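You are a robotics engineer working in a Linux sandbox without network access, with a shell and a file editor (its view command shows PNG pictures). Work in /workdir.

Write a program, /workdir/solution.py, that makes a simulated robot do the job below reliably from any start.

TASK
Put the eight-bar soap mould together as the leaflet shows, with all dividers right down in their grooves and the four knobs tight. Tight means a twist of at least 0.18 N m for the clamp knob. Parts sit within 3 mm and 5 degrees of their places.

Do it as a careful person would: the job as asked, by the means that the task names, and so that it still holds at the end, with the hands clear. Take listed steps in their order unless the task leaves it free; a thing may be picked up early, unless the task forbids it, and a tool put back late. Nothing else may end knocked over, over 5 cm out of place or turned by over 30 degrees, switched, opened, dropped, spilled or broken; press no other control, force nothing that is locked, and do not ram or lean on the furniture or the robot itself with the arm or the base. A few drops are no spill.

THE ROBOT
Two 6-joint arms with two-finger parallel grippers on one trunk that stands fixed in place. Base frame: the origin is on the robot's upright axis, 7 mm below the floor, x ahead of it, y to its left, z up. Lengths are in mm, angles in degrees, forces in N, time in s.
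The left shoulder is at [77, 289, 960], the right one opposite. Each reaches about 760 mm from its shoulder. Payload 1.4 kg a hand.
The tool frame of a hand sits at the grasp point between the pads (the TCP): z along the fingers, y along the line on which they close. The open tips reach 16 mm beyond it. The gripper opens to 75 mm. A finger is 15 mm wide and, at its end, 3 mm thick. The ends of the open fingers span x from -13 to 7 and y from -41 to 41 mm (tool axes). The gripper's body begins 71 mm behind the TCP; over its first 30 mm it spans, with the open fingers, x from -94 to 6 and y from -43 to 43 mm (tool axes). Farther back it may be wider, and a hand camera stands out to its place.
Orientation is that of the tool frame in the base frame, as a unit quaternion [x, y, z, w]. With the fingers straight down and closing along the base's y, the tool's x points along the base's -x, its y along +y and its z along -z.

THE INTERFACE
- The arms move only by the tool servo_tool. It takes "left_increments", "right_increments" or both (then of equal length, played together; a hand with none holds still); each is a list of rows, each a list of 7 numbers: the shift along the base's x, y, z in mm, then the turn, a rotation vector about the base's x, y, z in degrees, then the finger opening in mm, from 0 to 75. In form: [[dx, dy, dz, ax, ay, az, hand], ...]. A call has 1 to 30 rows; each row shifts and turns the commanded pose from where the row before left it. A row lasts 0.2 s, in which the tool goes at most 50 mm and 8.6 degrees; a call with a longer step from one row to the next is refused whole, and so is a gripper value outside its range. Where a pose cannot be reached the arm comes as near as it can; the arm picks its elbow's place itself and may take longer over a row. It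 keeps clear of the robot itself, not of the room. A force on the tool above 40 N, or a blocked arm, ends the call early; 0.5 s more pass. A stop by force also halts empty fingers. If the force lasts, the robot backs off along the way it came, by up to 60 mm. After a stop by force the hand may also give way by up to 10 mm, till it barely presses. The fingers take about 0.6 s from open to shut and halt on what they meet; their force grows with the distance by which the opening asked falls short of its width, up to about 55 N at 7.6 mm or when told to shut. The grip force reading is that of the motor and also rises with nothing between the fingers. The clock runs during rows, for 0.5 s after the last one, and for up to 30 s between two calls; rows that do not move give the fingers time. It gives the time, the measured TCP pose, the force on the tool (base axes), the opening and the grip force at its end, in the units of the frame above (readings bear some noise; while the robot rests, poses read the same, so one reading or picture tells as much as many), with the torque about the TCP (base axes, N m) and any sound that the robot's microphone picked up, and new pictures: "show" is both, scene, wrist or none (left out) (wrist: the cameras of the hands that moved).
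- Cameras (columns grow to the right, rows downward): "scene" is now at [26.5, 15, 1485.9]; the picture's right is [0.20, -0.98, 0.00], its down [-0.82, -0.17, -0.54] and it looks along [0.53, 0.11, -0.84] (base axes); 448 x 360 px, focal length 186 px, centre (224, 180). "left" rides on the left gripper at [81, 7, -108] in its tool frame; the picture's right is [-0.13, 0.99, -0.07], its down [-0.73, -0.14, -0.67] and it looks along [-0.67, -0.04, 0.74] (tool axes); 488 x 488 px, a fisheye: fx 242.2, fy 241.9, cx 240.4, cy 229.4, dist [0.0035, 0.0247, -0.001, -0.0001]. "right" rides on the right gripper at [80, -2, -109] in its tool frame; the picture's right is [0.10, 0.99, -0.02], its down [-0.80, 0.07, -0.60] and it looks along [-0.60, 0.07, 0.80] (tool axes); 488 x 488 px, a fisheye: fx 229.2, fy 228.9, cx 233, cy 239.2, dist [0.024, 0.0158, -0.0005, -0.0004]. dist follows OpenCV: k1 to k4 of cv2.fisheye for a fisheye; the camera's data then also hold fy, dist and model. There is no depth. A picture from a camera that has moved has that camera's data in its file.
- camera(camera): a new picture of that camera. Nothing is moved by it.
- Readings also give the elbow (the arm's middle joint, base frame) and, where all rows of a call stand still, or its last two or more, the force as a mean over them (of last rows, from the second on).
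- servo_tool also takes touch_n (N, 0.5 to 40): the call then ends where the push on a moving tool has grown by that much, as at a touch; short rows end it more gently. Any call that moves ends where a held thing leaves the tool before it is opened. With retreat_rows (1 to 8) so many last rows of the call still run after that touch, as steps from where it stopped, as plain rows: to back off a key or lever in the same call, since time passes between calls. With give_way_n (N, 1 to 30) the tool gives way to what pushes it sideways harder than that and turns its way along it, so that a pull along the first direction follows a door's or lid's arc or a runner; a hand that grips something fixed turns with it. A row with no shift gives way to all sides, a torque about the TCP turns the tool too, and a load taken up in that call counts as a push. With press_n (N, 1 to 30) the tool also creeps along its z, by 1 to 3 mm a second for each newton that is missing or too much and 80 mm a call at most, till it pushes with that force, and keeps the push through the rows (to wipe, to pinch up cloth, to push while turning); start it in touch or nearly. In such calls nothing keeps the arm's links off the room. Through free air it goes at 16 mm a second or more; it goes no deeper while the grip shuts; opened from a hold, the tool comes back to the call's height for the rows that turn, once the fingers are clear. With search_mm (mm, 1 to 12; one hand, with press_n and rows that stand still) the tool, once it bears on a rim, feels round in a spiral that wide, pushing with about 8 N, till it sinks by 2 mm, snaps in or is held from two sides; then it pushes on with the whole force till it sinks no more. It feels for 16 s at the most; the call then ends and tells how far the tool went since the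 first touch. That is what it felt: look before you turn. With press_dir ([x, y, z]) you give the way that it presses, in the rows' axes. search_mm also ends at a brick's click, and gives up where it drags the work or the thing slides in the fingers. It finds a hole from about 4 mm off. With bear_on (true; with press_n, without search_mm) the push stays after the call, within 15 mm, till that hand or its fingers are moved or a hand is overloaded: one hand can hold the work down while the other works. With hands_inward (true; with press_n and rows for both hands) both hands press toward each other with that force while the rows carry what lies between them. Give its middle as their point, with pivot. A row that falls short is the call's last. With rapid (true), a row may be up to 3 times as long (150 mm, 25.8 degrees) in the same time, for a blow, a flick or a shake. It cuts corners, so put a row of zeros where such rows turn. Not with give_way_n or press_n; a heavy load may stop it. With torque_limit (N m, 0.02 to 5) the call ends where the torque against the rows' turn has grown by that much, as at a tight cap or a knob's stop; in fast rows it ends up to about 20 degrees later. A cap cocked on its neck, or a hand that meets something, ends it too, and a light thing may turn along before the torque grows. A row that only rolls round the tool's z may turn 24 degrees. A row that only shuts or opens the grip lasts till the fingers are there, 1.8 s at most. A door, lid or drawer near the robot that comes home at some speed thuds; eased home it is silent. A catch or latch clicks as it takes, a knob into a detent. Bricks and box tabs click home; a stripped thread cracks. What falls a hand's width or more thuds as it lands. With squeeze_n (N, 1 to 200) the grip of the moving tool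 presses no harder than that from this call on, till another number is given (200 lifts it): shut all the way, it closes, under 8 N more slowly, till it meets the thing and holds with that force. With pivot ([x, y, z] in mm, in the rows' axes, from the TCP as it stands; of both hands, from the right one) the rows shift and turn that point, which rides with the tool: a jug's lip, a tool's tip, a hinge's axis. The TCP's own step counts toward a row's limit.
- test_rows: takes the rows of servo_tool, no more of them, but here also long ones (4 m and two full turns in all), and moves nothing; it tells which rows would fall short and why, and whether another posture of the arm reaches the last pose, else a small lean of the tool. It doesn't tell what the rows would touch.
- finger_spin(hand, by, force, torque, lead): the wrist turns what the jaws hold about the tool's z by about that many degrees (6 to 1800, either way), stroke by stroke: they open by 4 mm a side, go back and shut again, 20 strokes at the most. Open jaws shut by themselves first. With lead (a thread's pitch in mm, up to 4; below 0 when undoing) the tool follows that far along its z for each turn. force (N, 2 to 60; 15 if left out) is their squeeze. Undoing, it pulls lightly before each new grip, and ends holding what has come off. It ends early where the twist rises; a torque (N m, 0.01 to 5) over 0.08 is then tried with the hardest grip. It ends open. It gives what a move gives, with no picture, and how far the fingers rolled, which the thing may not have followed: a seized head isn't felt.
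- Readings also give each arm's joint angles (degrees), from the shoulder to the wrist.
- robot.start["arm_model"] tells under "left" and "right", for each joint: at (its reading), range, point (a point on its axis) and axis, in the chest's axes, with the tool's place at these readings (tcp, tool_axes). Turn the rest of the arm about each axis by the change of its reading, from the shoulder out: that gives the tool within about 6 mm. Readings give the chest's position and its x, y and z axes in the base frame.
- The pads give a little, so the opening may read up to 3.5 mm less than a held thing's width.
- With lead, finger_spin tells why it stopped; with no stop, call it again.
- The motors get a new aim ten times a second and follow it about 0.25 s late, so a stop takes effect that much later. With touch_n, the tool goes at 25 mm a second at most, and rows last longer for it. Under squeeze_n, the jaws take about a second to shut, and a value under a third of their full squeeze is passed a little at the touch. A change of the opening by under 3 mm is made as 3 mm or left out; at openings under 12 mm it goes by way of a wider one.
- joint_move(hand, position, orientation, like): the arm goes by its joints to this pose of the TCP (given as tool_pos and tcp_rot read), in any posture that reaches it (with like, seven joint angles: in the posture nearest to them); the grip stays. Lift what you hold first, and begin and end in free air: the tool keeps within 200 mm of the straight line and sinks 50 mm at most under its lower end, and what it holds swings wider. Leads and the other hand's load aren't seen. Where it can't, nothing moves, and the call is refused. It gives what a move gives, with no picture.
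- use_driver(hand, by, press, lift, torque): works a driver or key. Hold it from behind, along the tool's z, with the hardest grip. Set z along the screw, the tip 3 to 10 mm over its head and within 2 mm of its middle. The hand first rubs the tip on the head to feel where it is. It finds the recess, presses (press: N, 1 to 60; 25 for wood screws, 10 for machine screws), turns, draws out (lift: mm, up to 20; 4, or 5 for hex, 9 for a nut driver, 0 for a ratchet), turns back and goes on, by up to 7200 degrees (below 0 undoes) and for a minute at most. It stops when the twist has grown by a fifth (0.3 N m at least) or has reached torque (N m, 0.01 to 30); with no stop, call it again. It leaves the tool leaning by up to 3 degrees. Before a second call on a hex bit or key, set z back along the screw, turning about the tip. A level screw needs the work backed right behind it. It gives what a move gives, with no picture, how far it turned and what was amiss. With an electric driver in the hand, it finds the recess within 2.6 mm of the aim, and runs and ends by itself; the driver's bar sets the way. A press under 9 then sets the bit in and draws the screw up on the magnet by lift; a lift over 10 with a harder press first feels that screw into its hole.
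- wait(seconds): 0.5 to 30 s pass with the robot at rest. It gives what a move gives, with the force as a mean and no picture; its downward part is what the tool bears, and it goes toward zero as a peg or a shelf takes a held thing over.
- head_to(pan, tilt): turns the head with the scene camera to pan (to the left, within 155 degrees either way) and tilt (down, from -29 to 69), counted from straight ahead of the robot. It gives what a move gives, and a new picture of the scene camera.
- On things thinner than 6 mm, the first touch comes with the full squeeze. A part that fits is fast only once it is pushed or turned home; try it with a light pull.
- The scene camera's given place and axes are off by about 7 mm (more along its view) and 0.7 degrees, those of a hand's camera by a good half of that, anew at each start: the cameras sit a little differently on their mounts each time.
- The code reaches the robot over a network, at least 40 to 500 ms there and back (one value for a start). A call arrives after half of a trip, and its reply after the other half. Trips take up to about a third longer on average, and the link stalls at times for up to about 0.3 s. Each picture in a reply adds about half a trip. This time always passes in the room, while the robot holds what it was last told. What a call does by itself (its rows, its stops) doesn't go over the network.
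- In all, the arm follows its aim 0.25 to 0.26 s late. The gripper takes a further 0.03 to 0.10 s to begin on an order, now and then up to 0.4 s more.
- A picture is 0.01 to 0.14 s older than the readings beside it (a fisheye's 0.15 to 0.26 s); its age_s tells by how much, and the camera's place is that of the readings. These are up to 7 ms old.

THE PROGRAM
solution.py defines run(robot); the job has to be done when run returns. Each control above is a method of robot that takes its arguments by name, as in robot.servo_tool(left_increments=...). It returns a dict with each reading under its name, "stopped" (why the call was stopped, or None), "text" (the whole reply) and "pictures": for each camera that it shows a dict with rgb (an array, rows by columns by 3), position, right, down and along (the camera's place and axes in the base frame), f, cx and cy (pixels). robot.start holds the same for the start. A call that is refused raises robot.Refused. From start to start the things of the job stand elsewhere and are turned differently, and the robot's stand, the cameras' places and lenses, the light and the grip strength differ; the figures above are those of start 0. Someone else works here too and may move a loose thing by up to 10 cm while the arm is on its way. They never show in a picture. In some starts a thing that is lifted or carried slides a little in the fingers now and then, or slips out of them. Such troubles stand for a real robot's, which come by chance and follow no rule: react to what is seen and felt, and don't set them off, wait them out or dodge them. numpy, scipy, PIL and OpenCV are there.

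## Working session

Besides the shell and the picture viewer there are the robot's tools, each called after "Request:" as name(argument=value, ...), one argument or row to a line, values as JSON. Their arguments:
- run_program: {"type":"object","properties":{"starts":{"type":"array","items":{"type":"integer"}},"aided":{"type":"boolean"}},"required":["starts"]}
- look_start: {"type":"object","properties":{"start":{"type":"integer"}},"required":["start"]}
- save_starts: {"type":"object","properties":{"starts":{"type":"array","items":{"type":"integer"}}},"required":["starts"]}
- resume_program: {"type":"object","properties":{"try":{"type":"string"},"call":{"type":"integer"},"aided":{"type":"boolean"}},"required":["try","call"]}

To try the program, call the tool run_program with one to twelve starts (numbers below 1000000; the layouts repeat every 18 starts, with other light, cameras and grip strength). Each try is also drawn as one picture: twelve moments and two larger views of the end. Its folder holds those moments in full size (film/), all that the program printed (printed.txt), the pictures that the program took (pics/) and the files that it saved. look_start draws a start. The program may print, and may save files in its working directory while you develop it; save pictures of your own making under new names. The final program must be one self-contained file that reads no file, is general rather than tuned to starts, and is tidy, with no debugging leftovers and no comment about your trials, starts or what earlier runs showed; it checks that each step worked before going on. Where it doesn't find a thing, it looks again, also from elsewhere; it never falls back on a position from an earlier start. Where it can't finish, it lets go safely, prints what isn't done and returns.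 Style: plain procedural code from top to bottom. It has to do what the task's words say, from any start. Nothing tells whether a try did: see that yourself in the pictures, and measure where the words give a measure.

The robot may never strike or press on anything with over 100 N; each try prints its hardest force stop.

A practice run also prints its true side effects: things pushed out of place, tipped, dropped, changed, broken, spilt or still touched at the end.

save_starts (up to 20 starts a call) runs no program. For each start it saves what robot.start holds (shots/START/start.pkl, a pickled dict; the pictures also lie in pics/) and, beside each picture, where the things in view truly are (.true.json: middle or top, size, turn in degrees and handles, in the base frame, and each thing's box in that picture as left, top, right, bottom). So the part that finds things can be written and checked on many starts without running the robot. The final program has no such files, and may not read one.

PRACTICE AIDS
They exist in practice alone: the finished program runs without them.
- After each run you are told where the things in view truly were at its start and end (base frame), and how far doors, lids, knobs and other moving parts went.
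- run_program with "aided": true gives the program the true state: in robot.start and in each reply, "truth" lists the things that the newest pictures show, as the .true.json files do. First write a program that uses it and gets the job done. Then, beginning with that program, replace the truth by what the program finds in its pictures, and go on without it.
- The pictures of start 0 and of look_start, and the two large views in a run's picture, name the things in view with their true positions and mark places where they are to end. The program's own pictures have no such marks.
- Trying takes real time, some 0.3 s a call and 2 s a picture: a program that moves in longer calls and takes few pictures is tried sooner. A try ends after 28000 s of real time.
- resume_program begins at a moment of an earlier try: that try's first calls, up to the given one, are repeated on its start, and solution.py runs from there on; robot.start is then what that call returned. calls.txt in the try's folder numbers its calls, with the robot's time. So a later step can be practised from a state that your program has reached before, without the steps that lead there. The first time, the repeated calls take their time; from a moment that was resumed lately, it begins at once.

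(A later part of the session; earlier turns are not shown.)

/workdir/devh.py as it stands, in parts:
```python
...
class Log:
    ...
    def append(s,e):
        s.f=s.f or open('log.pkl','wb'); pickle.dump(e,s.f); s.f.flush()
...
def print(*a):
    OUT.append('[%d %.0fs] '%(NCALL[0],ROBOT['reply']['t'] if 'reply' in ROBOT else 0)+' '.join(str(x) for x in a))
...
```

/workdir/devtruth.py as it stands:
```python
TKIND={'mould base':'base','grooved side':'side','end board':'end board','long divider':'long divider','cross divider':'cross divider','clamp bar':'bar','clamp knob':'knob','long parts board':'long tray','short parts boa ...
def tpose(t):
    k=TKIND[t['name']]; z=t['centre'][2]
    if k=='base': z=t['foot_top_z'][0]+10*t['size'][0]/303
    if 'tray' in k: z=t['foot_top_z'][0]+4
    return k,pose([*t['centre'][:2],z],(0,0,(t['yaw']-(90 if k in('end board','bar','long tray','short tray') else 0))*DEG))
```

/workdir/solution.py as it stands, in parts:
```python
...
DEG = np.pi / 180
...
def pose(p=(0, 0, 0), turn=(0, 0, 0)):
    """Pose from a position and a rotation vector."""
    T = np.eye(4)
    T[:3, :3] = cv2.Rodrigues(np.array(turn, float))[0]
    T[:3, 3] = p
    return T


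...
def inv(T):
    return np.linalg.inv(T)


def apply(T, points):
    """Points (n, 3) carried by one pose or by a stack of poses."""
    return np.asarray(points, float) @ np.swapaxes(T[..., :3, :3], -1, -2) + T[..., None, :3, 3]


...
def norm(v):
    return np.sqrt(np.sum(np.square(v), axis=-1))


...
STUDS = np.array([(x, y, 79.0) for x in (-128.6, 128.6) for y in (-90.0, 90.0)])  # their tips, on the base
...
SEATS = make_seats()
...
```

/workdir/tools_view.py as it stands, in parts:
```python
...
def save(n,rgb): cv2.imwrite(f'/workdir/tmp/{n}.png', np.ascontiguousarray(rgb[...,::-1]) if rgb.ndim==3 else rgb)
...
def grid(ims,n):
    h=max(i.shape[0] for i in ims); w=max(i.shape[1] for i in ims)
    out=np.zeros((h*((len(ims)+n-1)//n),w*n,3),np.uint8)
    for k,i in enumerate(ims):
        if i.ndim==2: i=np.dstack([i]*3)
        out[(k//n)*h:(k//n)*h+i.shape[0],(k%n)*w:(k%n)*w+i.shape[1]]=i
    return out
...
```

Request:
run_program(
  starts=[200,201,202,203,204,205,206,207,208,209,210,211],
)

```text
start 200: the program ran to its end; ended at 2303 s after 1041 calls; force stops 0; side effects: none; picture: runs/023_start200/film.png
truly, at the start (base frame, mm): mould base middle [338.0, 20.0, 781.0], turned -83.0 degrees; grooved side middle [329.0, 319.0, 768.0], turned -179.0 degrees; clamp bar middle [326.0, 448.0, 752.0], turned 86.0 degrees; grooved side middle [335.0, 268.0, 768.0], turned 179.0 degrees; clamp bar middle [338.0, 392.0, 752.0], turned 89.0 degrees; long divider middle [337.0, 351.0, 768.0], turned 179.0 degrees; end board middle [372.0, -184.0, 768.0], turned 106.0 degrees; end board middle [383.0, -224.0, 768.0], turned 106.0 degrees; cross divider middle [394.0, -264.0, 768.0], turned -164.0 degrees; cross divider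 middle [405.0, -303.0, 768.0], turned -164.0 degrees; cross divider middle [416.0, -343.0, 768.0], turned 29.0 degrees; clamp knob middle [246.0, -206.0, 755.0], turned 64.0 degrees; clamp knob middle [257.0, -276.0, 755.0], turned -148.0 degrees; clamp knob middle [287.0, -312.0, 755.0], turned 150.0 degrees; clamp knob middle [276.0, -417.0, 751.0], turned -70.0 degrees; short parts board middle [366.0, -270.0, 751.0], turned -74.0 degrees
truly, at the end (base frame, mm): mould base middle [337.0, 20.0, 781.0], turned -82.0 degrees; grooved side middle [422.0, 31.0, 780.0], turned 98.0 degrees; clamp bar middle [354.0, -101.0, 806.0], turned 97.0 degrees; grooved side middle [251.0, 8.0, 780.0], turned -82.0 degrees; clamp bar middle [321.0, 141.0, 806.0], turned 97.0 degrees; long divider middle [336.0, 20.0, 779.0], turned 97.0 degrees; end board middle [350.0, -88.0, 780.0], turned 98.0 degrees; end board middle [323.0, 126.0, 780.0], turned -83.0 degrees; cross divider middle [330.0, 71.0, 780.0], turned -173.0 degrees; cross divider middle [336.0, 19.0, 780.0], turned -173.0 degrees; cross divider middle [343.0, -32.0, 779.0], turned 8.0 degrees; clamp knob middle [236.0, 129.0, 820.0], turned -39.0 degrees; clamp knob middle [438.0, -90.0, 820.0], turned -91.0 degrees; clamp knob middle [268.0, -113.0, 820.0], turned 153.0 degrees; clamp knob middle [406.0, 152.0, 820.0], turned -160.0 degrees; long parts board middle [337.0, 352.0, 751.0], turned -91.0 degrees
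Trouble: the arm was stopped on its way
Trouble: the knob is not where it was
Trouble: the knob is not where it was
Trouble: the knob is not where it was

start 201: the program ran to its end; ended at 2421 s after 991 calls; force stops 0; side effects: none; picture: runs/023_start201/film.png
truly, at the start (base frame, mm): mould base middle [466.0, 141.0, 790.0], turned -82.0 degrees; grooved side middle [408.0, 400.0, 776.0], turned -172.0 degrees; clamp bar middle [360.0, 546.0, 758.0], turned 94.0 degrees; grooved side middle [414.0, 358.0, 776.0], turned -175.0 degrees; clamp bar middle [394.0, 494.0, 758.0], turned 96.0 degrees; long divider middle [399.0, 449.0, 776.0], turned -174.0 degrees; end board middle [505.0, -97.0, 776.0], turned 97.0 degrees; end board middle [514.0, -140.0, 776.0], turned 97.0 degrees; cross divider middle [518.0, -166.0, 776.0], turned -171.0 degrees; cross divider middle [525.0, -210.0, 776.0], turned -171.0 degrees; cross divider middle [532.0, -254.0, 776.0], turned -171.0 degrees; clamp knob middle [355.0, -111.0, 762.0], turned 176.0 degrees; clamp knob middle [391.0, -148.0, 762.0], turned -19.0 degrees; clamp knob middle [379.0, -220.0, 762.0], turned -34.0 degrees; clamp knob middle [402.0, -274.0, 762.0], turned -68.0 degrees; long parts board middle [399.0, 450.0, 757.0], turned -84.0 degrees
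truly, at the end (base frame, mm): mould base middle [413.0, 123.0, 790.0], turned -92.0 degrees; grooved side middle [506.0, 119.0, 789.0], turned 88.0 degrees; clamp bar middle [407.0, -9.0, 817.0], turned 88.0 degrees; grooved side middle [320.0, 127.0, 789.0], turned -92.0 degrees; clamp bar middle [418.0, 255.0, 817.0], turned 87.0 degrees; long divider middle [413.0, 123.0, 788.0], turned 88.0 degrees; end board middle [408.0, 6.0, 789.0], turned 88.0 degrees; end board middle [418.0, 238.0, 789.0], turned -92.0 degrees; cross divider middle [415.0, 179.0, 788.0], turned 178.0 degrees; cross divider middle [410.0, 67.0, 788.0], turned 177.0 degrees; cross divider middle [413.0, 123.0, 788.0], turned 177.0 degrees; clamp knob middle [326.0, 259.0, 832.0], turned -152.0 degrees; clamp knob middle [315.0, -5.0, 832.0], turned 12.0 degrees; clamp knob middle [511.0, 251.0, 832.0], turned 12.0 degrees; clamp knob middle [500.0, -12.0, 832.0], turned -140.0 degrees; long parts board middle [399.0, 451.0, 757.0], turned -84.0 degrees

start 202: the program ran to its end; ended at 2201 s after 948 calls; force stops 0; side effects: none; picture: runs/023_start202/film.png
truly, at the start (base frame, mm): mould base middle [456.0, -63.0, 780.0], turned -114.0 degrees; grooved side middle [485.0, 214.0, 766.0], turned 167.0 degrees; clamp bar middle [499.0, 360.0, 749.0], turned 77.0 degrees; grooved side middle [474.0, 173.0, 766.0], turned 166.0 degrees; clamp bar middle [505.0, 297.0, 749.0], turned 76.0 degrees; long divider middle [495.0, 256.0, 766.0], turned 166.0 degrees; end board middle [416.0, -276.0, 766.0], turned 87.0 degrees; end board middle [400.0, -336.0, 766.0], turned 85.0 degrees; cross divider middle [404.0, -367.0, 766.0], turned 173.0 degrees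; cross divider middle [393.0, -421.0, 766.0], turned 175.0 degrees; cross divider middle [376.0, -438.0, 766.0], turned 173.0 degrees; clamp knob middle [280.0, -284.0, 753.0], turned 31.0 degrees; clamp knob middle [265.0, -326.0, 753.0], turned -117.0 degrees; clamp knob middle [259.0, -397.0, 753.0], turned -115.0 degrees; clamp knob middle [240.0, -460.0, 753.0], turned -13.0 degrees; short parts board middle [367.0, -375.0, 748.0], turned -95.0 degrees
truly, at the end (base frame, mm): mould base middle [413.0, -53.0, 780.0], turned -101.0 degrees; grooved side middle [500.0, -70.0, 778.0], turned 79.0 degrees; clamp bar middle [389.0, -176.0, 805.0], turned 79.0 degrees; grooved side middle [326.0, -36.0, 778.0], turned -101.0 degrees; clamp bar middle [437.0, 71.0, 805.0], turned 79.0 degrees; long divider middle [413.0, -53.0, 778.0], turned 79.0 degrees; end board middle [435.0, 56.0, 778.0], turned -101.0 degrees; end board middle [392.0, -162.0, 778.0], turned 79.0 degrees; cross divider middle [403.0, -106.0, 778.0], turned 168.0 degrees; cross divider middle [413.0, -53.0, 778.0], turned 169.0 degrees; cross divider middle [424.0, -1.0, 778.0], turned 169.0 degrees; clamp knob middle [475.0, -193.0, 819.0], turned -164.0 degrees; clamp knob middle [351.0, 88.0, 819.0], turned -81.0 degrees; clamp knob middle [524.0, 54.0, 819.0], turned -16.0 degrees; clamp knob middle [302.0, -159.0, 819.0], turned 150.0 degrees; short parts board middle [367.0, -374.0, 748.0], turned -95.0 degrees

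start 203: the program ran to its end; ended at 2098 s after 899 calls; force stops 0; side effects: none; picture: runs/023_start203/film.png
truly, at the start (base frame, mm): mould base middle [471.0, 150.0, 774.0], turned -91.0 degrees; grooved side middle [440.0, 413.0, 761.0], turned 169.0 degrees; clamp bar middle [404.0, 575.0, 743.0], turned -106.0 degrees; grooved side middle [440.0, 364.0, 761.0], turned 166.0 degrees; clamp bar middle [444.0, 504.0, 743.0], turned 85.0 degrees; long divider middle [449.0, 455.0, 760.0], turned 169.0 degrees; end board middle [490.0, -78.0, 761.0], turned 93.0 degrees; end board middle [552.0, -27.0, 753.0], turned -89.0 degrees; cross divider middle [508.0, -144.0, 760.0], turned -170.0 degrees; cross divider middle [498.0, -206.0, 760.0], turned -177.0 degrees; cross divider middle [500.0, -248.0, 760.0], turned -177.0 degrees; clamp knob middle [346.0, -98.0, 747.0], turned 36.0 degrees; clamp knob middle [438.0, -123.0, 747.0], turned 136.0 degrees; clamp knob middle [348.0, -143.0, 747.0], turned -5.0 degrees; clamp knob middle [381.0, -281.0, 747.0], turned -120.0 degrees; short parts board middle [465.0, -164.0, 742.0], turned -87.0 degrees
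truly, at the end (base frame, mm): mould base middle [430.0, 171.0, 774.0], turned -95.0 degrees; grooved side middle [518.0, 164.0, 772.0], turned 85.0 degrees; clamp bar middle [440.0, 296.0, 799.0], turned -95.0 degrees; grooved side middle [342.0, 178.0, 772.0], turned -95.0 degrees; clamp bar middle [420.0, 46.0, 799.0], turned 85.0 degrees; long divider middle [429.0, 171.0, 772.0], turned 85.0 degrees; end board middle [420.0, 61.0, 772.0], turned 85.0 degrees; end board middle [438.0, 281.0, 772.0], turned -95.0 degrees; cross divider middle [425.0, 118.0, 772.0], turned 175.0 degrees; cross divider middle [434.0, 224.0, 772.0], turned -5.0 degrees; cross divider middle [429.0, 171.0, 772.0], turned 175.0 degrees; clamp knob middle [332.0, 53.0, 813.0], turned -42.0 degrees; clamp knob middle [528.0, 289.0, 813.0], turned -71.0 degrees; clamp knob middle [507.0, 39.0, 813.0], turned 78.0 degrees; clamp knob middle [353.0, 303.0, 813.0], turned -92.0 degrees; long parts board middle [449.0, 457.0, 742.0], turned -101.0 degrees
Trouble: the knob is not where it was

start 204: the program ran to its end; ended at 2338 s after 1006 calls; force stops 0; side effects: none; picture: runs/023_start204/film.png
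truly, at the start (base frame, mm): mould base middle [475.0, 10.0, 780.0], turned -98.0 degrees; grooved side middle [492.0, 264.0, 766.0], turned 172.0 degrees; clamp bar middle [510.0, 418.0, 747.0], turned 76.0 degrees; grooved side middle [494.0, 210.0, 766.0], turned 167.0 degrees; clamp bar middle [514.0, 357.0, 747.0], turned 82.0 degrees; long divider middle [499.0, 309.0, 765.0], turned 172.0 degrees; end board middle [447.0, -197.0, 766.0], turned 82.0 degrees; end board middle [440.0, -243.0, 766.0], turned 82.0 degrees; cross divider middle [434.0, -288.0, 765.0], turned 172.0 degrees; cross divider middle [416.0, -315.0, 765.0], turned 170.0 degrees; cross divider middle [412.0, -362.0, 765.0], turned 175.0 degrees; clamp knob middle [321.0, -190.0, 751.0], turned 20.0 degrees; clamp knob middle [298.0, -244.0, 751.0], turned -95.0 degrees; clamp knob middle [292.0, -313.0, 751.0], turned -96.0 degrees; clamp knob middle [263.0, -359.0, 751.0], turned -166.0 degrees; short parts board middle [403.0, -282.0, 746.0], turned -98.0 degrees
truly, at the end (base frame, mm): mould base middle [431.0, 22.0, 780.0], turned -93.0 degrees; grooved side middle [336.0, 28.0, 778.0], turned -93.0 degrees; clamp bar middle [422.0, -112.0, 808.0], turned 87.0 degrees; grooved side middle [526.0, 17.0, 778.0], turned 87.0 degrees; clamp bar middle [438.0, 158.0, 808.0], turned 87.0 degrees; long divider middle [431.0, 23.0, 778.0], turned 87.0 degrees; end board middle [424.0, -96.0, 778.0], turned 87.0 degrees; end board middle [438.0, 141.0, 778.0], turned -93.0 degrees; cross divider middle [428.0, -35.0, 778.0], turned 177.0 degrees; cross divider middle [434.0, 80.0, 778.0], turned 177.0 degrees; cross divider middle [431.0, 22.0, 778.0], turned 177.0 degrees; clamp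 knob middle [329.0, -107.0, 822.0], turned -83.0 degrees; clamp knob middle [517.0, -118.0, 822.0], turned -6.0 degrees; clamp knob middle [533.0, 151.0, 822.0], turned 175.0 degrees; clamp knob middle [344.0, 162.0, 822.0], turned 125.0 degrees; short parts board middle [403.0, -281.0, 746.0], turned -98.0 degrees
Trouble: the knob is not where it was

start 205: the program ran to its end; ended at 2312 s after 908 calls; force stops 0; side effects: none; picture: runs/023_start205/film.png
truly, at the start (base frame, mm): mould base middle [377.0, 251.0, 791.0], turned -74.0 degrees; grooved side middle [297.0, 530.0, 778.0], turned 171.0 degrees; clamp bar middle [320.0, 662.0, 762.0], turned 79.0 degrees; grooved side middle [287.0, 496.0, 778.0], turned 169.0 degrees; clamp bar middle [311.0, 615.0, 762.0], turned 79.0 degrees; long divider middle [303.0, 576.0, 778.0], turned 169.0 degrees; end board middle [458.0, 91.0, 778.0], turned -75.0 degrees; end board middle [447.0, 38.0, 778.0], turned 115.0 degrees; cross divider middle [471.0, 7.0, 778.0], turned -167.0 degrees; cross divider middle [488.0, -35.0, 778.0], turned -163.0 degrees; cross divider middle [487.0, -95.0, 778.0], turned -168.0 degrees; clamp knob middle [353.0, 42.0, 766.0], turned -167.0 degrees; clamp knob middle [343.0, -24.0, 766.0], turned 137.0 degrees; clamp knob middle [371.0, -60.0, 766.0], turned 108.0 degrees; clamp knob middle [340.0, -149.0, 759.0], turned -62.0 degrees; long parts board middle [303.0, 577.0, 761.0], turned -101.0 degrees
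truly, at the end (base frame, mm): mould base middle [377.0, 250.0, 791.0], turned -74.0 degrees; grooved side middle [295.0, 227.0, 790.0], turned -74.0 degrees; clamp bar middle [344.0, 366.0, 816.0], turned 106.0 degrees; grooved side middle [458.0, 273.0, 790.0], turned 106.0 degrees; clamp bar middle [410.0, 135.0, 816.0], turned 106.0 degrees; long divider middle [376.0, 250.0, 789.0], turned 106.0 degrees; end board middle [347.0, 351.0, 790.0], turned -74.0 degrees; end board middle [406.0, 149.0, 790.0], turned 106.0 degrees; cross divider middle [391.0, 201.0, 790.0], turned -164.0 degrees; cross divider middle [376.0, 250.0, 790.0], turned -164.0 degrees; cross divider middle [362.0, 299.0, 789.0], turned -164.0 degrees; clamp knob middle [424.0, 388.0, 829.0], turned -141.0 degrees; clamp knob middle [490.0, 158.0, 829.0], turned 150.0 degrees; clamp knob middle [329.0, 112.0, 829.0], turned -21.0 degrees; clamp knob middle [263.0, 342.0, 829.0], turned -49.0 degrees; long parts board middle [303.0, 577.0, 761.0], turned -101.0 degrees

start 206: the program ran to its end; ended at 2455 s after 979 calls; force stops 0; side effects: none; picture: runs/023_start206/film.png
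truly, at the start (base frame, mm): mould base middle [511.0, 107.0, 786.0], turned -98.0 degrees; grooved side middle [493.0, 386.0, 772.0], turned 172.0 degrees; clamp bar middle [509.0, 535.0, 754.0], turned 91.0 degrees; grooved side middle [486.0, 342.0, 772.0], turned 172.0 degrees; clamp bar middle [518.0, 467.0, 754.0], turned 79.0 degrees; long divider middle [499.0, 429.0, 772.0], turned 172.0 degrees; end board middle [469.0, -103.0, 772.0], turned 81.0 degrees; end board middle [462.0, -147.0, 772.0], turned 81.0 degrees; cross divider middle [455.0, -190.0, 772.0], turned 171.0 degrees; cross divider middle [449.0, -234.0, 772.0], turned 171.0 degrees; cross divider middle [442.0, -277.0, 772.0], turned -24.0 degrees; clamp knob middle [313.0, -77.0, 759.0], turned 120.0 degrees; clamp knob middle [340.0, -117.0, 759.0], turned -86.0 degrees; clamp knob middle [305.0, -216.0, 759.0], turned -164.0 degrees; clamp knob middle [303.0, -260.0, 759.0], turned 107.0 degrees; short parts board middle [425.0, -185.0, 753.0], turned -99.0 degrees
truly, at the end (base frame, mm): mould base middle [444.0, 99.0, 786.0], turned -94.0 degrees; grooved side middle [535.0, 92.0, 785.0], turned 86.0 degrees; clamp bar middle [434.0, -30.0, 813.0], turned 86.0 degrees; grooved side middle [353.0, 105.0, 785.0], turned -94.0 degrees; clamp bar middle [453.0, 229.0, 813.0], turned 86.0 degrees; long divider middle [444.0, 99.0, 784.0], turned 86.0 degrees; end board middle [436.0, -15.0, 785.0], turned 86.0 degrees; end board middle [451.0, 212.0, 785.0], turned -94.0 degrees; cross divider middle [440.0, 44.0, 784.0], turned 176.0 degrees; cross divider middle [444.0, 99.0, 784.0], turned 176.0 degrees; cross divider middle [447.0, 154.0, 784.0], turned -4.0 degrees; clamp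 knob middle [362.0, 235.0, 827.0], turned 47.0 degrees; clamp knob middle [344.0, -24.0, 827.0], turned 163.0 degrees; clamp knob middle [544.0, 223.0, 827.0], turned 95.0 degrees; clamp knob middle [526.0, -36.0, 827.0], turned -94.0 degrees; long parts board middle [499.0, 430.0, 753.0], turned -98.0 degrees
Trouble: the bar 1 slipped out of the fingers
Trouble: the fingers did not close on the knob
Trouble: the arm was stopped on its way

start 207: the program ran to its end; ended at 2557 s after 1051 calls; force stops 0; side effects: none; picture: runs/023_start207/film.png
truly, at the start (base frame, mm): mould base middle [458.0, 121.0, 787.0], turned -178.0 degrees; grooved side middle [447.0, 370.0, 773.0], turned -176.0 degrees; clamp bar middle [424.0, 528.0, 756.0], turned 83.0 degrees; grooved side middle [462.0, 322.0, 773.0], turned -2.0 degrees; clamp bar middle [441.0, 456.0, 756.0], turned 94.0 degrees; long divider middle [444.0, 413.0, 773.0], turned -176.0 degrees; end board middle [516.0, -100.0, 773.0], turned 98.0 degrees; end board middle [522.0, -143.0, 773.0], turned 98.0 degrees; cross divider middle [528.0, -186.0, 773.0], turned -157.0 degrees; cross divider middle [535.0, -229.0, 773.0], turned -172.0 degrees; cross divider middle [541.0, -254.0, 773.0], turned -170.0 degrees; clamp knob middle [388.0, -134.0, 760.0], turned 146.0 degrees; clamp knob middle [404.0, -183.0, 760.0], turned -137.0 degrees; clamp knob middle [418.0, -225.0, 760.0], turned -145.0 degrees; clamp knob middle [402.0, -271.0, 760.0], turned -12.0 degrees; long parts board middle [444.0, 414.0, 755.0], turned -86.0 degrees
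truly, at the end (base frame, mm): mould base middle [435.0, 145.0, 787.0], turned 180.0 degrees; grooved side middle [436.0, 236.0, 785.0], turned 180.0 degrees; clamp bar middle [563.0, 145.0, 813.0], turned 179.0 degrees; grooved side middle [435.0, 55.0, 785.0], turned 0.0 degrees; clamp bar middle [307.0, 145.0, 813.0], turned 0.0 degrees; long divider middle [436.0, 145.0, 785.0], turned 180.0 degrees; end board middle [549.0, 145.0, 785.0], turned 180.0 degrees; end board middle [323.0, 146.0, 785.0], turned 0.0 degrees; cross divider middle [381.0, 146.0, 785.0], turned -90.0 degrees; cross divider middle [490.0, 145.0, 785.0], turned -90.0 degrees; cross divider middle [436.0, 145.0, 785.0], turned -90.0 degrees; clamp knob middle [307.0, 56.0, 827.0], turned 19.0 degrees; clamp knob middle [307.0, 236.0, 827.0], turned 104.0 degrees; clamp knob middle [563.0, 55.0, 827.0], turned 87.0 degrees; clamp knob middle [564.0, 235.0, 827.0], turned -162.0 degrees; long parts board middle [444.0, 414.0, 755.0], turned -86.0 degrees

start 208: the program ran to its end; ended at 2109 s after 949 calls; force stops 0; side effects: none; picture: runs/023_start208/film.png
truly, at the start (base frame, mm): mould base middle [393.0, 152.0, 796.0], turned -7.0 degrees; grooved side middle [436.0, 398.0, 781.0], turned -175.0 degrees; clamp bar middle [356.0, 550.0, 762.0], turned -94.0 degrees; grooved side middle [442.0, 349.0, 781.0], turned 2.0 degrees; clamp bar middle [447.0, 492.0, 762.0], turned 84.0 degrees; long divider middle [431.0, 426.0, 781.0], turned -175.0 degrees; end board middle [471.0, -45.0, 781.0], turned 94.0 degrees; end board middle [475.0, -91.0, 781.0], turned 94.0 degrees; cross divider middle [478.0, -138.0, 781.0], turned -176.0 degrees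; cross divider middle [476.0, -172.0, 781.0], turned -175.0 degrees; cross divider middle [498.0, -231.0, 781.0], turned -11.0 degrees; clamp knob middle [348.0, -48.0, 767.0], turned 21.0 degrees; clamp knob middle [327.0, -106.0, 767.0], turned -144.0 degrees; clamp knob middle [333.0, -171.0, 767.0], turned -92.0 degrees; clamp knob middle [340.0, -255.0, 767.0], turned -29.0 degrees; long parts board middle [426.0, 446.0, 761.0], turned -90.0 degrees
truly, at the end (base frame, mm): mould base middle [393.0, 152.0, 796.0], turned -7.0 degrees; grooved side middle [404.0, 248.0, 794.0], turned 173.0 degrees; clamp bar middle [256.0, 170.0, 824.0], turned 173.0 degrees; grooved side middle [380.0, 56.0, 794.0], turned -7.0 degrees; clamp bar middle [529.0, 136.0, 824.0], turned -7.0 degrees; long divider middle [392.0, 152.0, 794.0], turned 173.0 degrees; end board middle [273.0, 167.0, 794.0], turned -7.0 degrees; end board middle [512.0, 137.0, 794.0], turned 173.0 degrees; cross divider middle [392.0, 152.0, 794.0], turned -97.0 degrees; cross divider middle [334.0, 160.0, 794.0], turned -97.0 degrees; cross divider middle [450.0, 145.0, 794.0], turned 83.0 degrees; clamp knob middle [268.0, 264.0, 839.0], turned -7.0 degrees; clamp knob middle [541.0, 231.0, 839.0], turned -140.0 degrees; clamp knob middle [517.0, 40.0, 839.0], turned 24.0 degrees; clamp knob middle [245.0, 73.0, 839.0], turned 23.0 degrees; long parts board middle [426.0, 446.0, 761.0], turned -90.0 degrees
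Trouble: the arm was stopped on its way
Trouble: the arm was stopped on its way

start 209: the program ran to its end; ended at 2193 s after 890 calls; force stops 0; side effects: none; picture: runs/023_start209/film.png
truly, at the start (base frame, mm): mould base middle [489.0, 99.0, 795.0], turned -95.0 degrees; grooved side middle [501.0, 359.0, 780.0], turned 172.0 degrees; clamp bar middle [507.0, 526.0, 761.0], turned 81.0 degrees; grooved side middle [463.0, 297.0, 780.0], turned 179.0 degrees; clamp bar middle [484.0, 442.0, 761.0], turned -99.0 degrees; long divider middle [492.0, 405.0, 779.0], turned 172.0 degrees; end board middle [459.0, -118.0, 780.0], turned 80.0 degrees; end board middle [457.0, -186.0, 780.0], turned 83.0 degrees; cross divider middle [443.0, -209.0, 779.0], turned 170.0 degrees; cross divider middle [435.0, -255.0, 779.0], turned 170.0 degrees; cross divider middle [427.0, -300.0, 779.0], turned 170.0 degrees; clamp knob middle [310.0, -74.0, 765.0], turned 150.0 degrees; clamp knob middle [324.0, -137.0, 765.0], turned 121.0 degrees; clamp knob middle [326.0, -204.0, 765.0], turned -180.0 degrees; clamp knob middle [286.0, -252.0, 765.0], turned -39.0 degrees; long parts board middle [492.0, 406.0, 760.0], turned -98.0 degrees
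truly, at the end (base frame, mm): mould base middle [419.0, 91.0, 795.0], turned -98.0 degrees; grooved side middle [514.0, 77.0, 793.0], turned 82.0 degrees; clamp bar middle [399.0, -45.0, 822.0], turned 82.0 degrees; grooved side middle [324.0, 104.0, 793.0], turned -98.0 degrees; clamp bar middle [438.0, 225.0, 822.0], turned -98.0 degrees; long divider middle [420.0, 91.0, 792.0], turned 82.0 degrees; end board middle [402.0, -29.0, 793.0], turned 82.0 degrees; end board middle [436.0, 210.0, 793.0], turned -98.0 degrees; cross divider middle [411.0, 33.0, 792.0], turned 172.0 degrees; cross divider middle [420.0, 91.0, 793.0], turned 172.0 degrees; cross divider middle [428.0, 148.0, 792.0], turned 172.0 degrees; clamp knob middle [305.0, -31.0, 837.0], turned -149.0 degrees; clamp knob middle [533.0, 213.0, 837.0], turned 65.0 degrees; clamp knob middle [344.0, 240.0, 837.0], turned -155.0 degrees; clamp knob middle [495.0, -58.0, 837.0], turned -117.0 degrees; long parts board middle [492.0, 406.0, 760.0], turned -98.0 degrees

start 210: the program ran to its end; ended at 2619 s after 1047 calls; force stops 0; side effects: none; picture: runs/023_start210/film.png
truly, at the start (base frame, mm): mould base middle [464.0, 158.0, 791.0], turned -89.0 degrees; grooved side middle [454.0, 408.0, 778.0], turned -177.0 degrees; clamp bar middle [455.0, 549.0, 762.0], turned 85.0 degrees; grooved side middle [456.0, 367.0, 778.0], turned -177.0 degrees; clamp bar middle [428.0, 483.0, 762.0], turned 92.0 degrees; long divider middle [452.0, 449.0, 778.0], turned -177.0 degrees; end board middle [456.0, -103.0, 778.0], turned 82.0 degrees; end board middle [450.0, -143.0, 778.0], turned 82.0 degrees; cross divider middle [440.0, -198.0, 778.0], turned 172.0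 degrees; cross divider middle [438.0, -224.0, 778.0], turned 172.0 degrees; cross divider middle [449.0, -254.0, 778.0], turned -8.0 degrees; clamp knob middle [292.0, -32.0, 758.0], turned -25.0 degrees; clamp knob middle [292.0, -93.0, 758.0], turned -83.0 degrees; clamp knob middle [312.0, -145.0, 766.0], turned -136.0 degrees; clamp knob middle [275.0, -261.0, 759.0], turned 5.0 degrees; long parts board middle [452.0, 450.0, 761.0], turned -87.0 degrees
truly, at the end (base frame, mm): mould base middle [424.0, 175.0, 791.0], turned -90.0 degrees; grooved side middle [509.0, 174.0, 790.0], turned 90.0 degrees; clamp bar middle [423.0, 53.0, 816.0], turned 90.0 degrees; grooved side middle [338.0, 173.0, 790.0], turned -90.0 degrees; clamp bar middle [423.0, 295.0, 816.0], turned 90.0 degrees; long divider middle [424.0, 174.0, 789.0], turned -90.0 degrees; end board middle [424.0, 280.0, 790.0], turned -90.0 degrees; end board middle [424.0, 67.0, 790.0], turned 90.0 degrees; cross divider middle [424.0, 122.0, 790.0], turned -180.0 degrees; cross divider middle [424.0, 225.0, 789.0], turned 0.0 degrees; cross divider middle [424.0, 174.0, 789.0], turned 0.0 degrees; clamp knob middle [339.0, 53.0, 829.0], turned 142.0 degrees; clamp knob middle [338.0, 295.0, 829.0], turned 125.0 degrees; clamp knob middle [508.0, 296.0, 829.0], turned -139.0 degrees; clamp knob middle [509.0, 54.0, 829.0], turned 44.0 degrees; long parts board middle [452.0, 450.0, 761.0], turned -87.0 degrees
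Trouble: the fingers did not get round the knob 4

start 211: the program ran to its end; ended at 2332 s after 920 calls; force stops 0; side effects: none; picture: runs/023_start211/film.png
truly, at the start (base frame, mm): mould base middle [365.0, 227.0, 773.0], turned -70.0 degrees; grooved side middle [317.0, 477.0, 760.0], turned -162.0 degrees; clamp bar middle [226.0, 614.0, 741.0], turned 114.0 degrees; grooved side middle [331.0, 415.0, 760.0], turned -164.0 degrees; clamp bar middle [277.0, 539.0, 744.0], turned 105.0 degrees; long divider middle [302.0, 501.0, 760.0], turned -165.0 degrees; end board middle [434.0, 24.0, 760.0], turned 102.0 degrees; end board middle [426.0, -47.0, 760.0], turned 105.0 degrees; cross divider middle [444.0, -71.0, 760.0], turned -163.0 degrees; cross divider middle [447.0, -124.0, 760.0], turned -165.0 degrees; cross divider middle [458.0, -163.0, 760.0], turned -148.0 degrees; clamp knob middle [316.0, -39.0, 748.0], turned 110.0 degrees; clamp knob middle [319.0, -82.0, 748.0], turned -176.0 degrees; clamp knob middle [327.0, -131.0, 748.0], turned -126.0 degrees; clamp knob middle [283.0, -200.0, 740.0], turned 5.0 degrees; long parts board middle [302.0, 502.0, 743.0], turned -75.0 degrees
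truly, at the end (base frame, mm): mould base middle [364.0, 227.0, 773.0], turned -70.0 degrees; grooved side middle [443.0, 256.0, 772.0], turned 110.0 degrees; clamp bar middle [323.0, 339.0, 797.0], turned 110.0 degrees; grooved side middle [286.0, 197.0, 772.0], turned -70.0 degrees; clamp bar middle [406.0, 117.0, 797.0], turned 111.0 degrees; long divider middle [364.0, 227.0, 771.0], turned 110.0 degrees; end board middle [401.0, 129.0, 772.0], turned 111.0 degrees; end board middle [328.0, 325.0, 772.0], turned -70.0 degrees; cross divider middle [364.0, 227.0, 771.0], turned 21.0 degrees; cross divider middle [382.0, 180.0, 771.0], turned -160.0 degrees; cross divider middle [347.0, 274.0, 771.0], turned -159.0 degrees; clamp knob middle [483.0, 145.0, 810.0], turned 112.0 degrees; clamp knob middle [401.0, 367.0, 810.0], turned -106.0 degrees; clamp knob middle [328.0, 88.0, 810.0], turned 125.0 degrees; clamp knob middle [245.0, 309.0, 810.0], turned -90.0 degrees; long parts board middle [302.0, 502.0, 743.0], turned -75.0 degrees
Trouble: the cross divider is not where it was
Trouble: the cross divider is not where it was
```

```bash
cd /workdir && cp solution.py tmp/solution_023.py; ls runs/023_start200 runs/023_start200/film; tail -32 runs/023_start200/calls.txt | cut -c1-260; cat runs/023_start200/printed.txt | cut -c1-200; sed -n '/^SEATS/,/^ENTRY/p' src/b_shapes.py
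```

```text
runs/023_start200:
calls.txt
film
film.png
pics
printed.txt
solution.py

runs/023_start200/film:
00_0s.png
01_52s.png
02_121s.png
03_223s.png
04_352s.png
05_544s.png
06_798s.png
07_988s.png
08_1224s.png
09_1591s.png
10_1959s.png
11_2303s.png
1010 2244.4 s servo_tool
1011 2248.0 s servo_tool
1012 2248.0 s camera
1013 2251.7 s servo_tool
1014 2253.7 s servo_tool
1015 2258.6 s servo_tool
1016 2259.6 s servo_tool
1017 2261.2 s servo_tool
1018 2262.2 s servo_tool
1019 2263.4 s servo_tool
1020 2265.3 s servo_tool
1021 2266.7 s servo_tool
1022 2266.8 s camera
1023 2267.9 s camera
1024 2268.2 s camera
1025 2268.4 s camera
1026 2271.3 s servo_tool
1027 2271.3 s camera
1028 2277.1 s servo_tool
1029 2281.7 s servo_tool
1030 2281.8 s camera
1031 2284.2 s servo_tool
1032 2287.0 s servo_tool
1033 2291.0 s servo_tool
1034 2292.0 s servo_tool
1035 2294.2 s servo_tool
1036 2295.6 s servo_tool
1037 2295.6 s camera
1038 2296.2 s camera
1039 2297.4 s servo_tool
1040 2298.4 s servo_tool
1041 2303.0 s servo_tool
Trouble: the arm was stopped on its way
Trouble: the knob is not where it was
Trouble: the knob is not where it was
Trouble: the knob is not where it was
```

View /workdir/runs/023_start206/film.png

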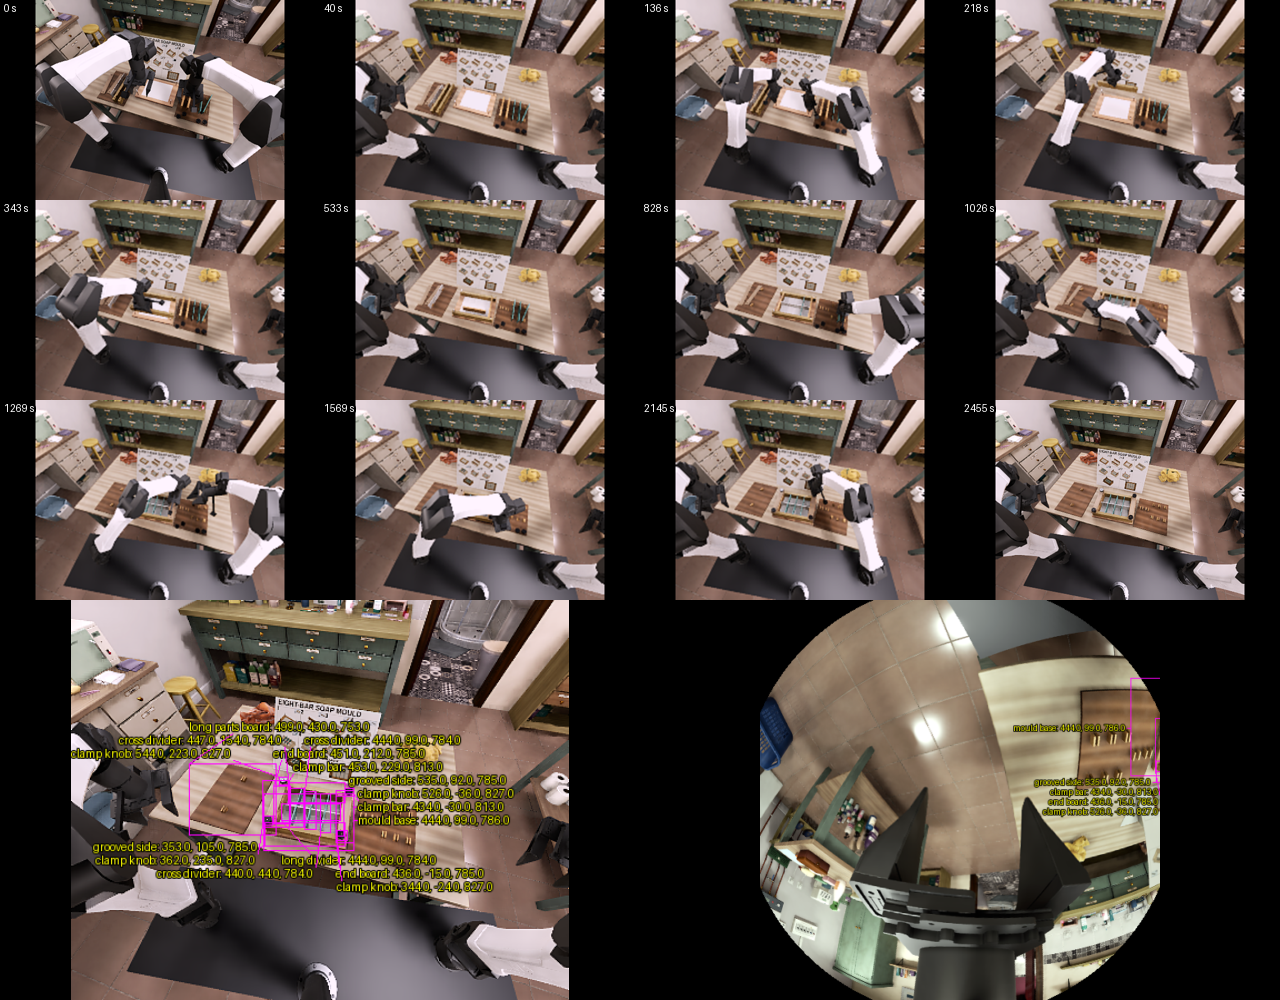

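```bash
cd /workdir && cat > t_end.py <<'E'
from dev import *
D={
200:"337 20 781 -82;S 422 31 780 98;B 354 -101 806 97;S 251 8 780 -82;B 321 141 806 97;L 336 20 779 97;E 350 -88 780 98;E 323 126 780 -83;C 330 71 780 -173;C 336 19 780 -173;C 343 -32 779 8;K 236 129 820;K 438 -90 820;K 268 -113 820;K 406 152 820",
201:"413 123 790 -92;S 506 119 789 88;B 407 -9 817 88;S 320 127 789 -92;B 418 255 817 87;L 413 123 788 88;E 408 6 789 88;E 418 238 789 -92;C 415 179 788 178;C 410 67 788 177;C 413 123 788 177;K 326 259 832;K 315 -5 832;K 511 251 832;K 500 -12 832",
202:"413 -53 780 -101;S 500 -70 778 79;B 389 -176 805 79;S 326 -36 778 -101;B 437 71 805 79;L 413 -53 778 79;E 435 56 778 -101;E 392 -162 778 79;C 403 -106 778 168;C 413 -53 778 169;C 424 -1 778 169;K 475 -193 819;K 351 88 819;K 524 54 819;K 302 -159 819",
203:"430 171 774 -95;S 518 164 772 85;B 440 296 799 -95;S 342 178 772 -95;B 420 46 799 85;L 429 171 772 85;E 420 61 772 85;E 438 281 772 -95;C 425 118 772 175;C 434 224 772 -5;C 429 171 772 175;K 332 53 813;K 528 289 813;K 507 39 813;K 353 303 813",
204:"431 22 780 -93;S 336 28 778 -93;B 422 -112 808 87;S 526 17 778 87;B 438 158 808 87;L 431 23 778 87;E 424 -96 778 87;E 438 141 778 -93;C 428 -35 778 177;C 434 80 778 177;C 431 22 778 177;K 329 -107 822;K 517 -118 822;K 533 151 822;K 344 162 822",
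205:"377 250 791 -74;S 295 227 790 -74;B 344 366 816 106;S 458 273 790 106;B 410 135 816 106;L 376 250 789 106;E 347 351 790 -74;E 406 149 790 106;C 391 201 790 -164;C 376 250 790 -164;C 362 299 789 -164;K 424 388 829;K 490 158 829;K 329 112 829;K 263 342 829",
206:"444 99 786 -94;S 535 92 785 86;B 434 -30 813 86;S 353 105 785 -94;B 453 229 813 86;L 444 99 784 86;E 436 -15 785 86;E 451 212 785 -94;C 440 44 784 176;C 444 99 784 176;C 447 154 784 -4;K 362 235 827;K 344 -24 827;K 544 223 827;K 526 -36 827",
207:"435 145 787 180;S 436 236 785 180;B 563 145 813 179;S 435 55 785 0;B 307 145 813 0;L 436 145 785 180;E 549 145 785 180;E 323 146 785 0;C 381 146 785 -90;C 490 145 785 -90;C 436 145 785 -90;K 307 56 827;K 307 236 827;K 563 55 827;K 564 235 827",
208:"393 152 796 -7;S 404 248 794 173;B 256 170 824 173;S 380 56 794 -7;B 529 136 824 -7;L 392 152 794 173;E 273 167 794 -7;E 512 137 794 173;C 392 152 794 -97;C 334 160 794 -97;C 450 145 794 83;K 268 264 839;K 541 231 839;K 517 40 839;K 245 73 839",
209:"419 91 795 -98;S 514 77 793 82;B 399 -45 822 82;S 324 104 793 -98;B 438 225 822 -98;L 420 91 792 82;E 402 -29 793 82;E 436 210 793 -98;C 411 33 792 172;C 420 91 793 172;C 428 148 792 172;K 305 -31 837;K 533 213 837;K 344 240 837;K 495 -58 837",
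210:"424 175 791 -90;S 509 174 790 90;B 423 53 816 90;S 338 173 790 -90;B 423 295 816 90;L 424 174 789 -90;E 424 280 790 -90;E 424 67 790 90;C 424 122 790 -180;C 424 225 789 0;C 424 174 789 0;K 339 53 829;K 338 295 829;K 508 296 829;K 509 54 829",
211:"364 227 773 -70;S 443 256 772 110;B 323 339 797 110;S 286 197 772 -70;B 406 117 797 111;L 364 227 771 110;E 401 129 772 111;E 328 325 772 -70;C 364 227 771 21;C 382 180 771 -160;C 347 274 771 -159;K 483 145 810;K 401 367 810;K 328 88 810;K 245 309 810"}
KK={k[0].upper():k for k in SEATS}
for st,t in D.items():
    b,*ps=t.split(';'); b=list(map(float,b.split())); ps=[(KK[p[0]],list(map(float,p.split()[1:]))) for p in ps]
    s=np.mean([norm(np.subtract(v[:2],b[:2])) for k,v in ps if k=='knob'])/norm(STUDS[0,:2])
    B=pose((b[0],b[1],b[2]-34*s),(0,0,b[3]*DEG)); err=[];used=set();inward=True
    for k,v in ps:
        p=apply(inv(B),[v[:3]])[0]; d=[p-S[:3,3]*s for S in SEATS[k]]; j=np.argmin(norm(np.array(d))); used.add((k,j))
        err.append((norm(d[j]),d[j][2],abs((v[3]-b[3]+45)%90-45) if k!='knob' else 0))
        if k in('side','end board'): inward&=(np.cos((v[3]-b[3])*DEG)*(p[1] if k=='side' else p[0])<0)==True or None is None and (np.cos((v[3]-b[3])*DEG)*(p[1] if k=='side' else p[0])<0)
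    e=np.array(err); print(st,'seats',len(used),'worst %.1f mm, height %.1f..%.1f, turn %.0f deg'%(e[:,0].max(),e[:,1].min(),e[:,1].max(),e[:,2].max()),'same facing',bool(inward))
ims=[]
for st in D:
    f=sorted([f for f in glob.glob('runs/023_start%d/pics/*.png'%st)],key=lambda f:int(os.path.basename(f).split('_')[0]))[-1]
    im=np.ascontiguousarray(cv2.imread(f)[:380,50:430,::-1][::-1,::-1]); cv2.putText(im,str(st),(5,25),0,.9,(255,255,0),2); ims.append(im)
save('a',grid(ims,4))
E
python t_end.py; grep -l "Not done\|Giving" runs/023_*/printed.txt; cmp solution.py runs/023_start211/solution.py && echo same
```

```text
200 seats 14 worst 2.4 mm, height -0.3..1.0, turn 1 deg same facing True
201 seats 14 worst 1.7 mm, height -0.2..0.9, turn 1 deg same facing True
202 seats 14 worst 1.0 mm, height -0.5..-0.2, turn 1 deg same facing True
203 seats 14 worst 1.7 mm, height -0.5..-0.0, turn 0 deg same facing True
204 seats 14 worst 2.2 mm, height -0.4..0.8, turn 0 deg same facing True
205 seats 14 worst 1.6 mm, height -0.3..0.8, turn 0 deg same facing True
206 seats 14 worst 1.7 mm, height -0.2..0.7, turn 0 deg same facing True
207 seats 14 worst 1.6 mm, height -0.5..0.1, turn 1 deg same facing True
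208 seats 14 worst 1.5 mm, height -0.4..0.3, turn 0 deg same facing True
209 seats 14 worst 1.6 mm, height -1.1..-0.1, turn 0 deg same facing True
210 seats 14 worst 2.4 mm, height -0.3..0.7, turn 0 deg same facing True
211 seats 14 worst 1.9 mm, height -0.3..0.4, turn 1 deg same facing True
same
```

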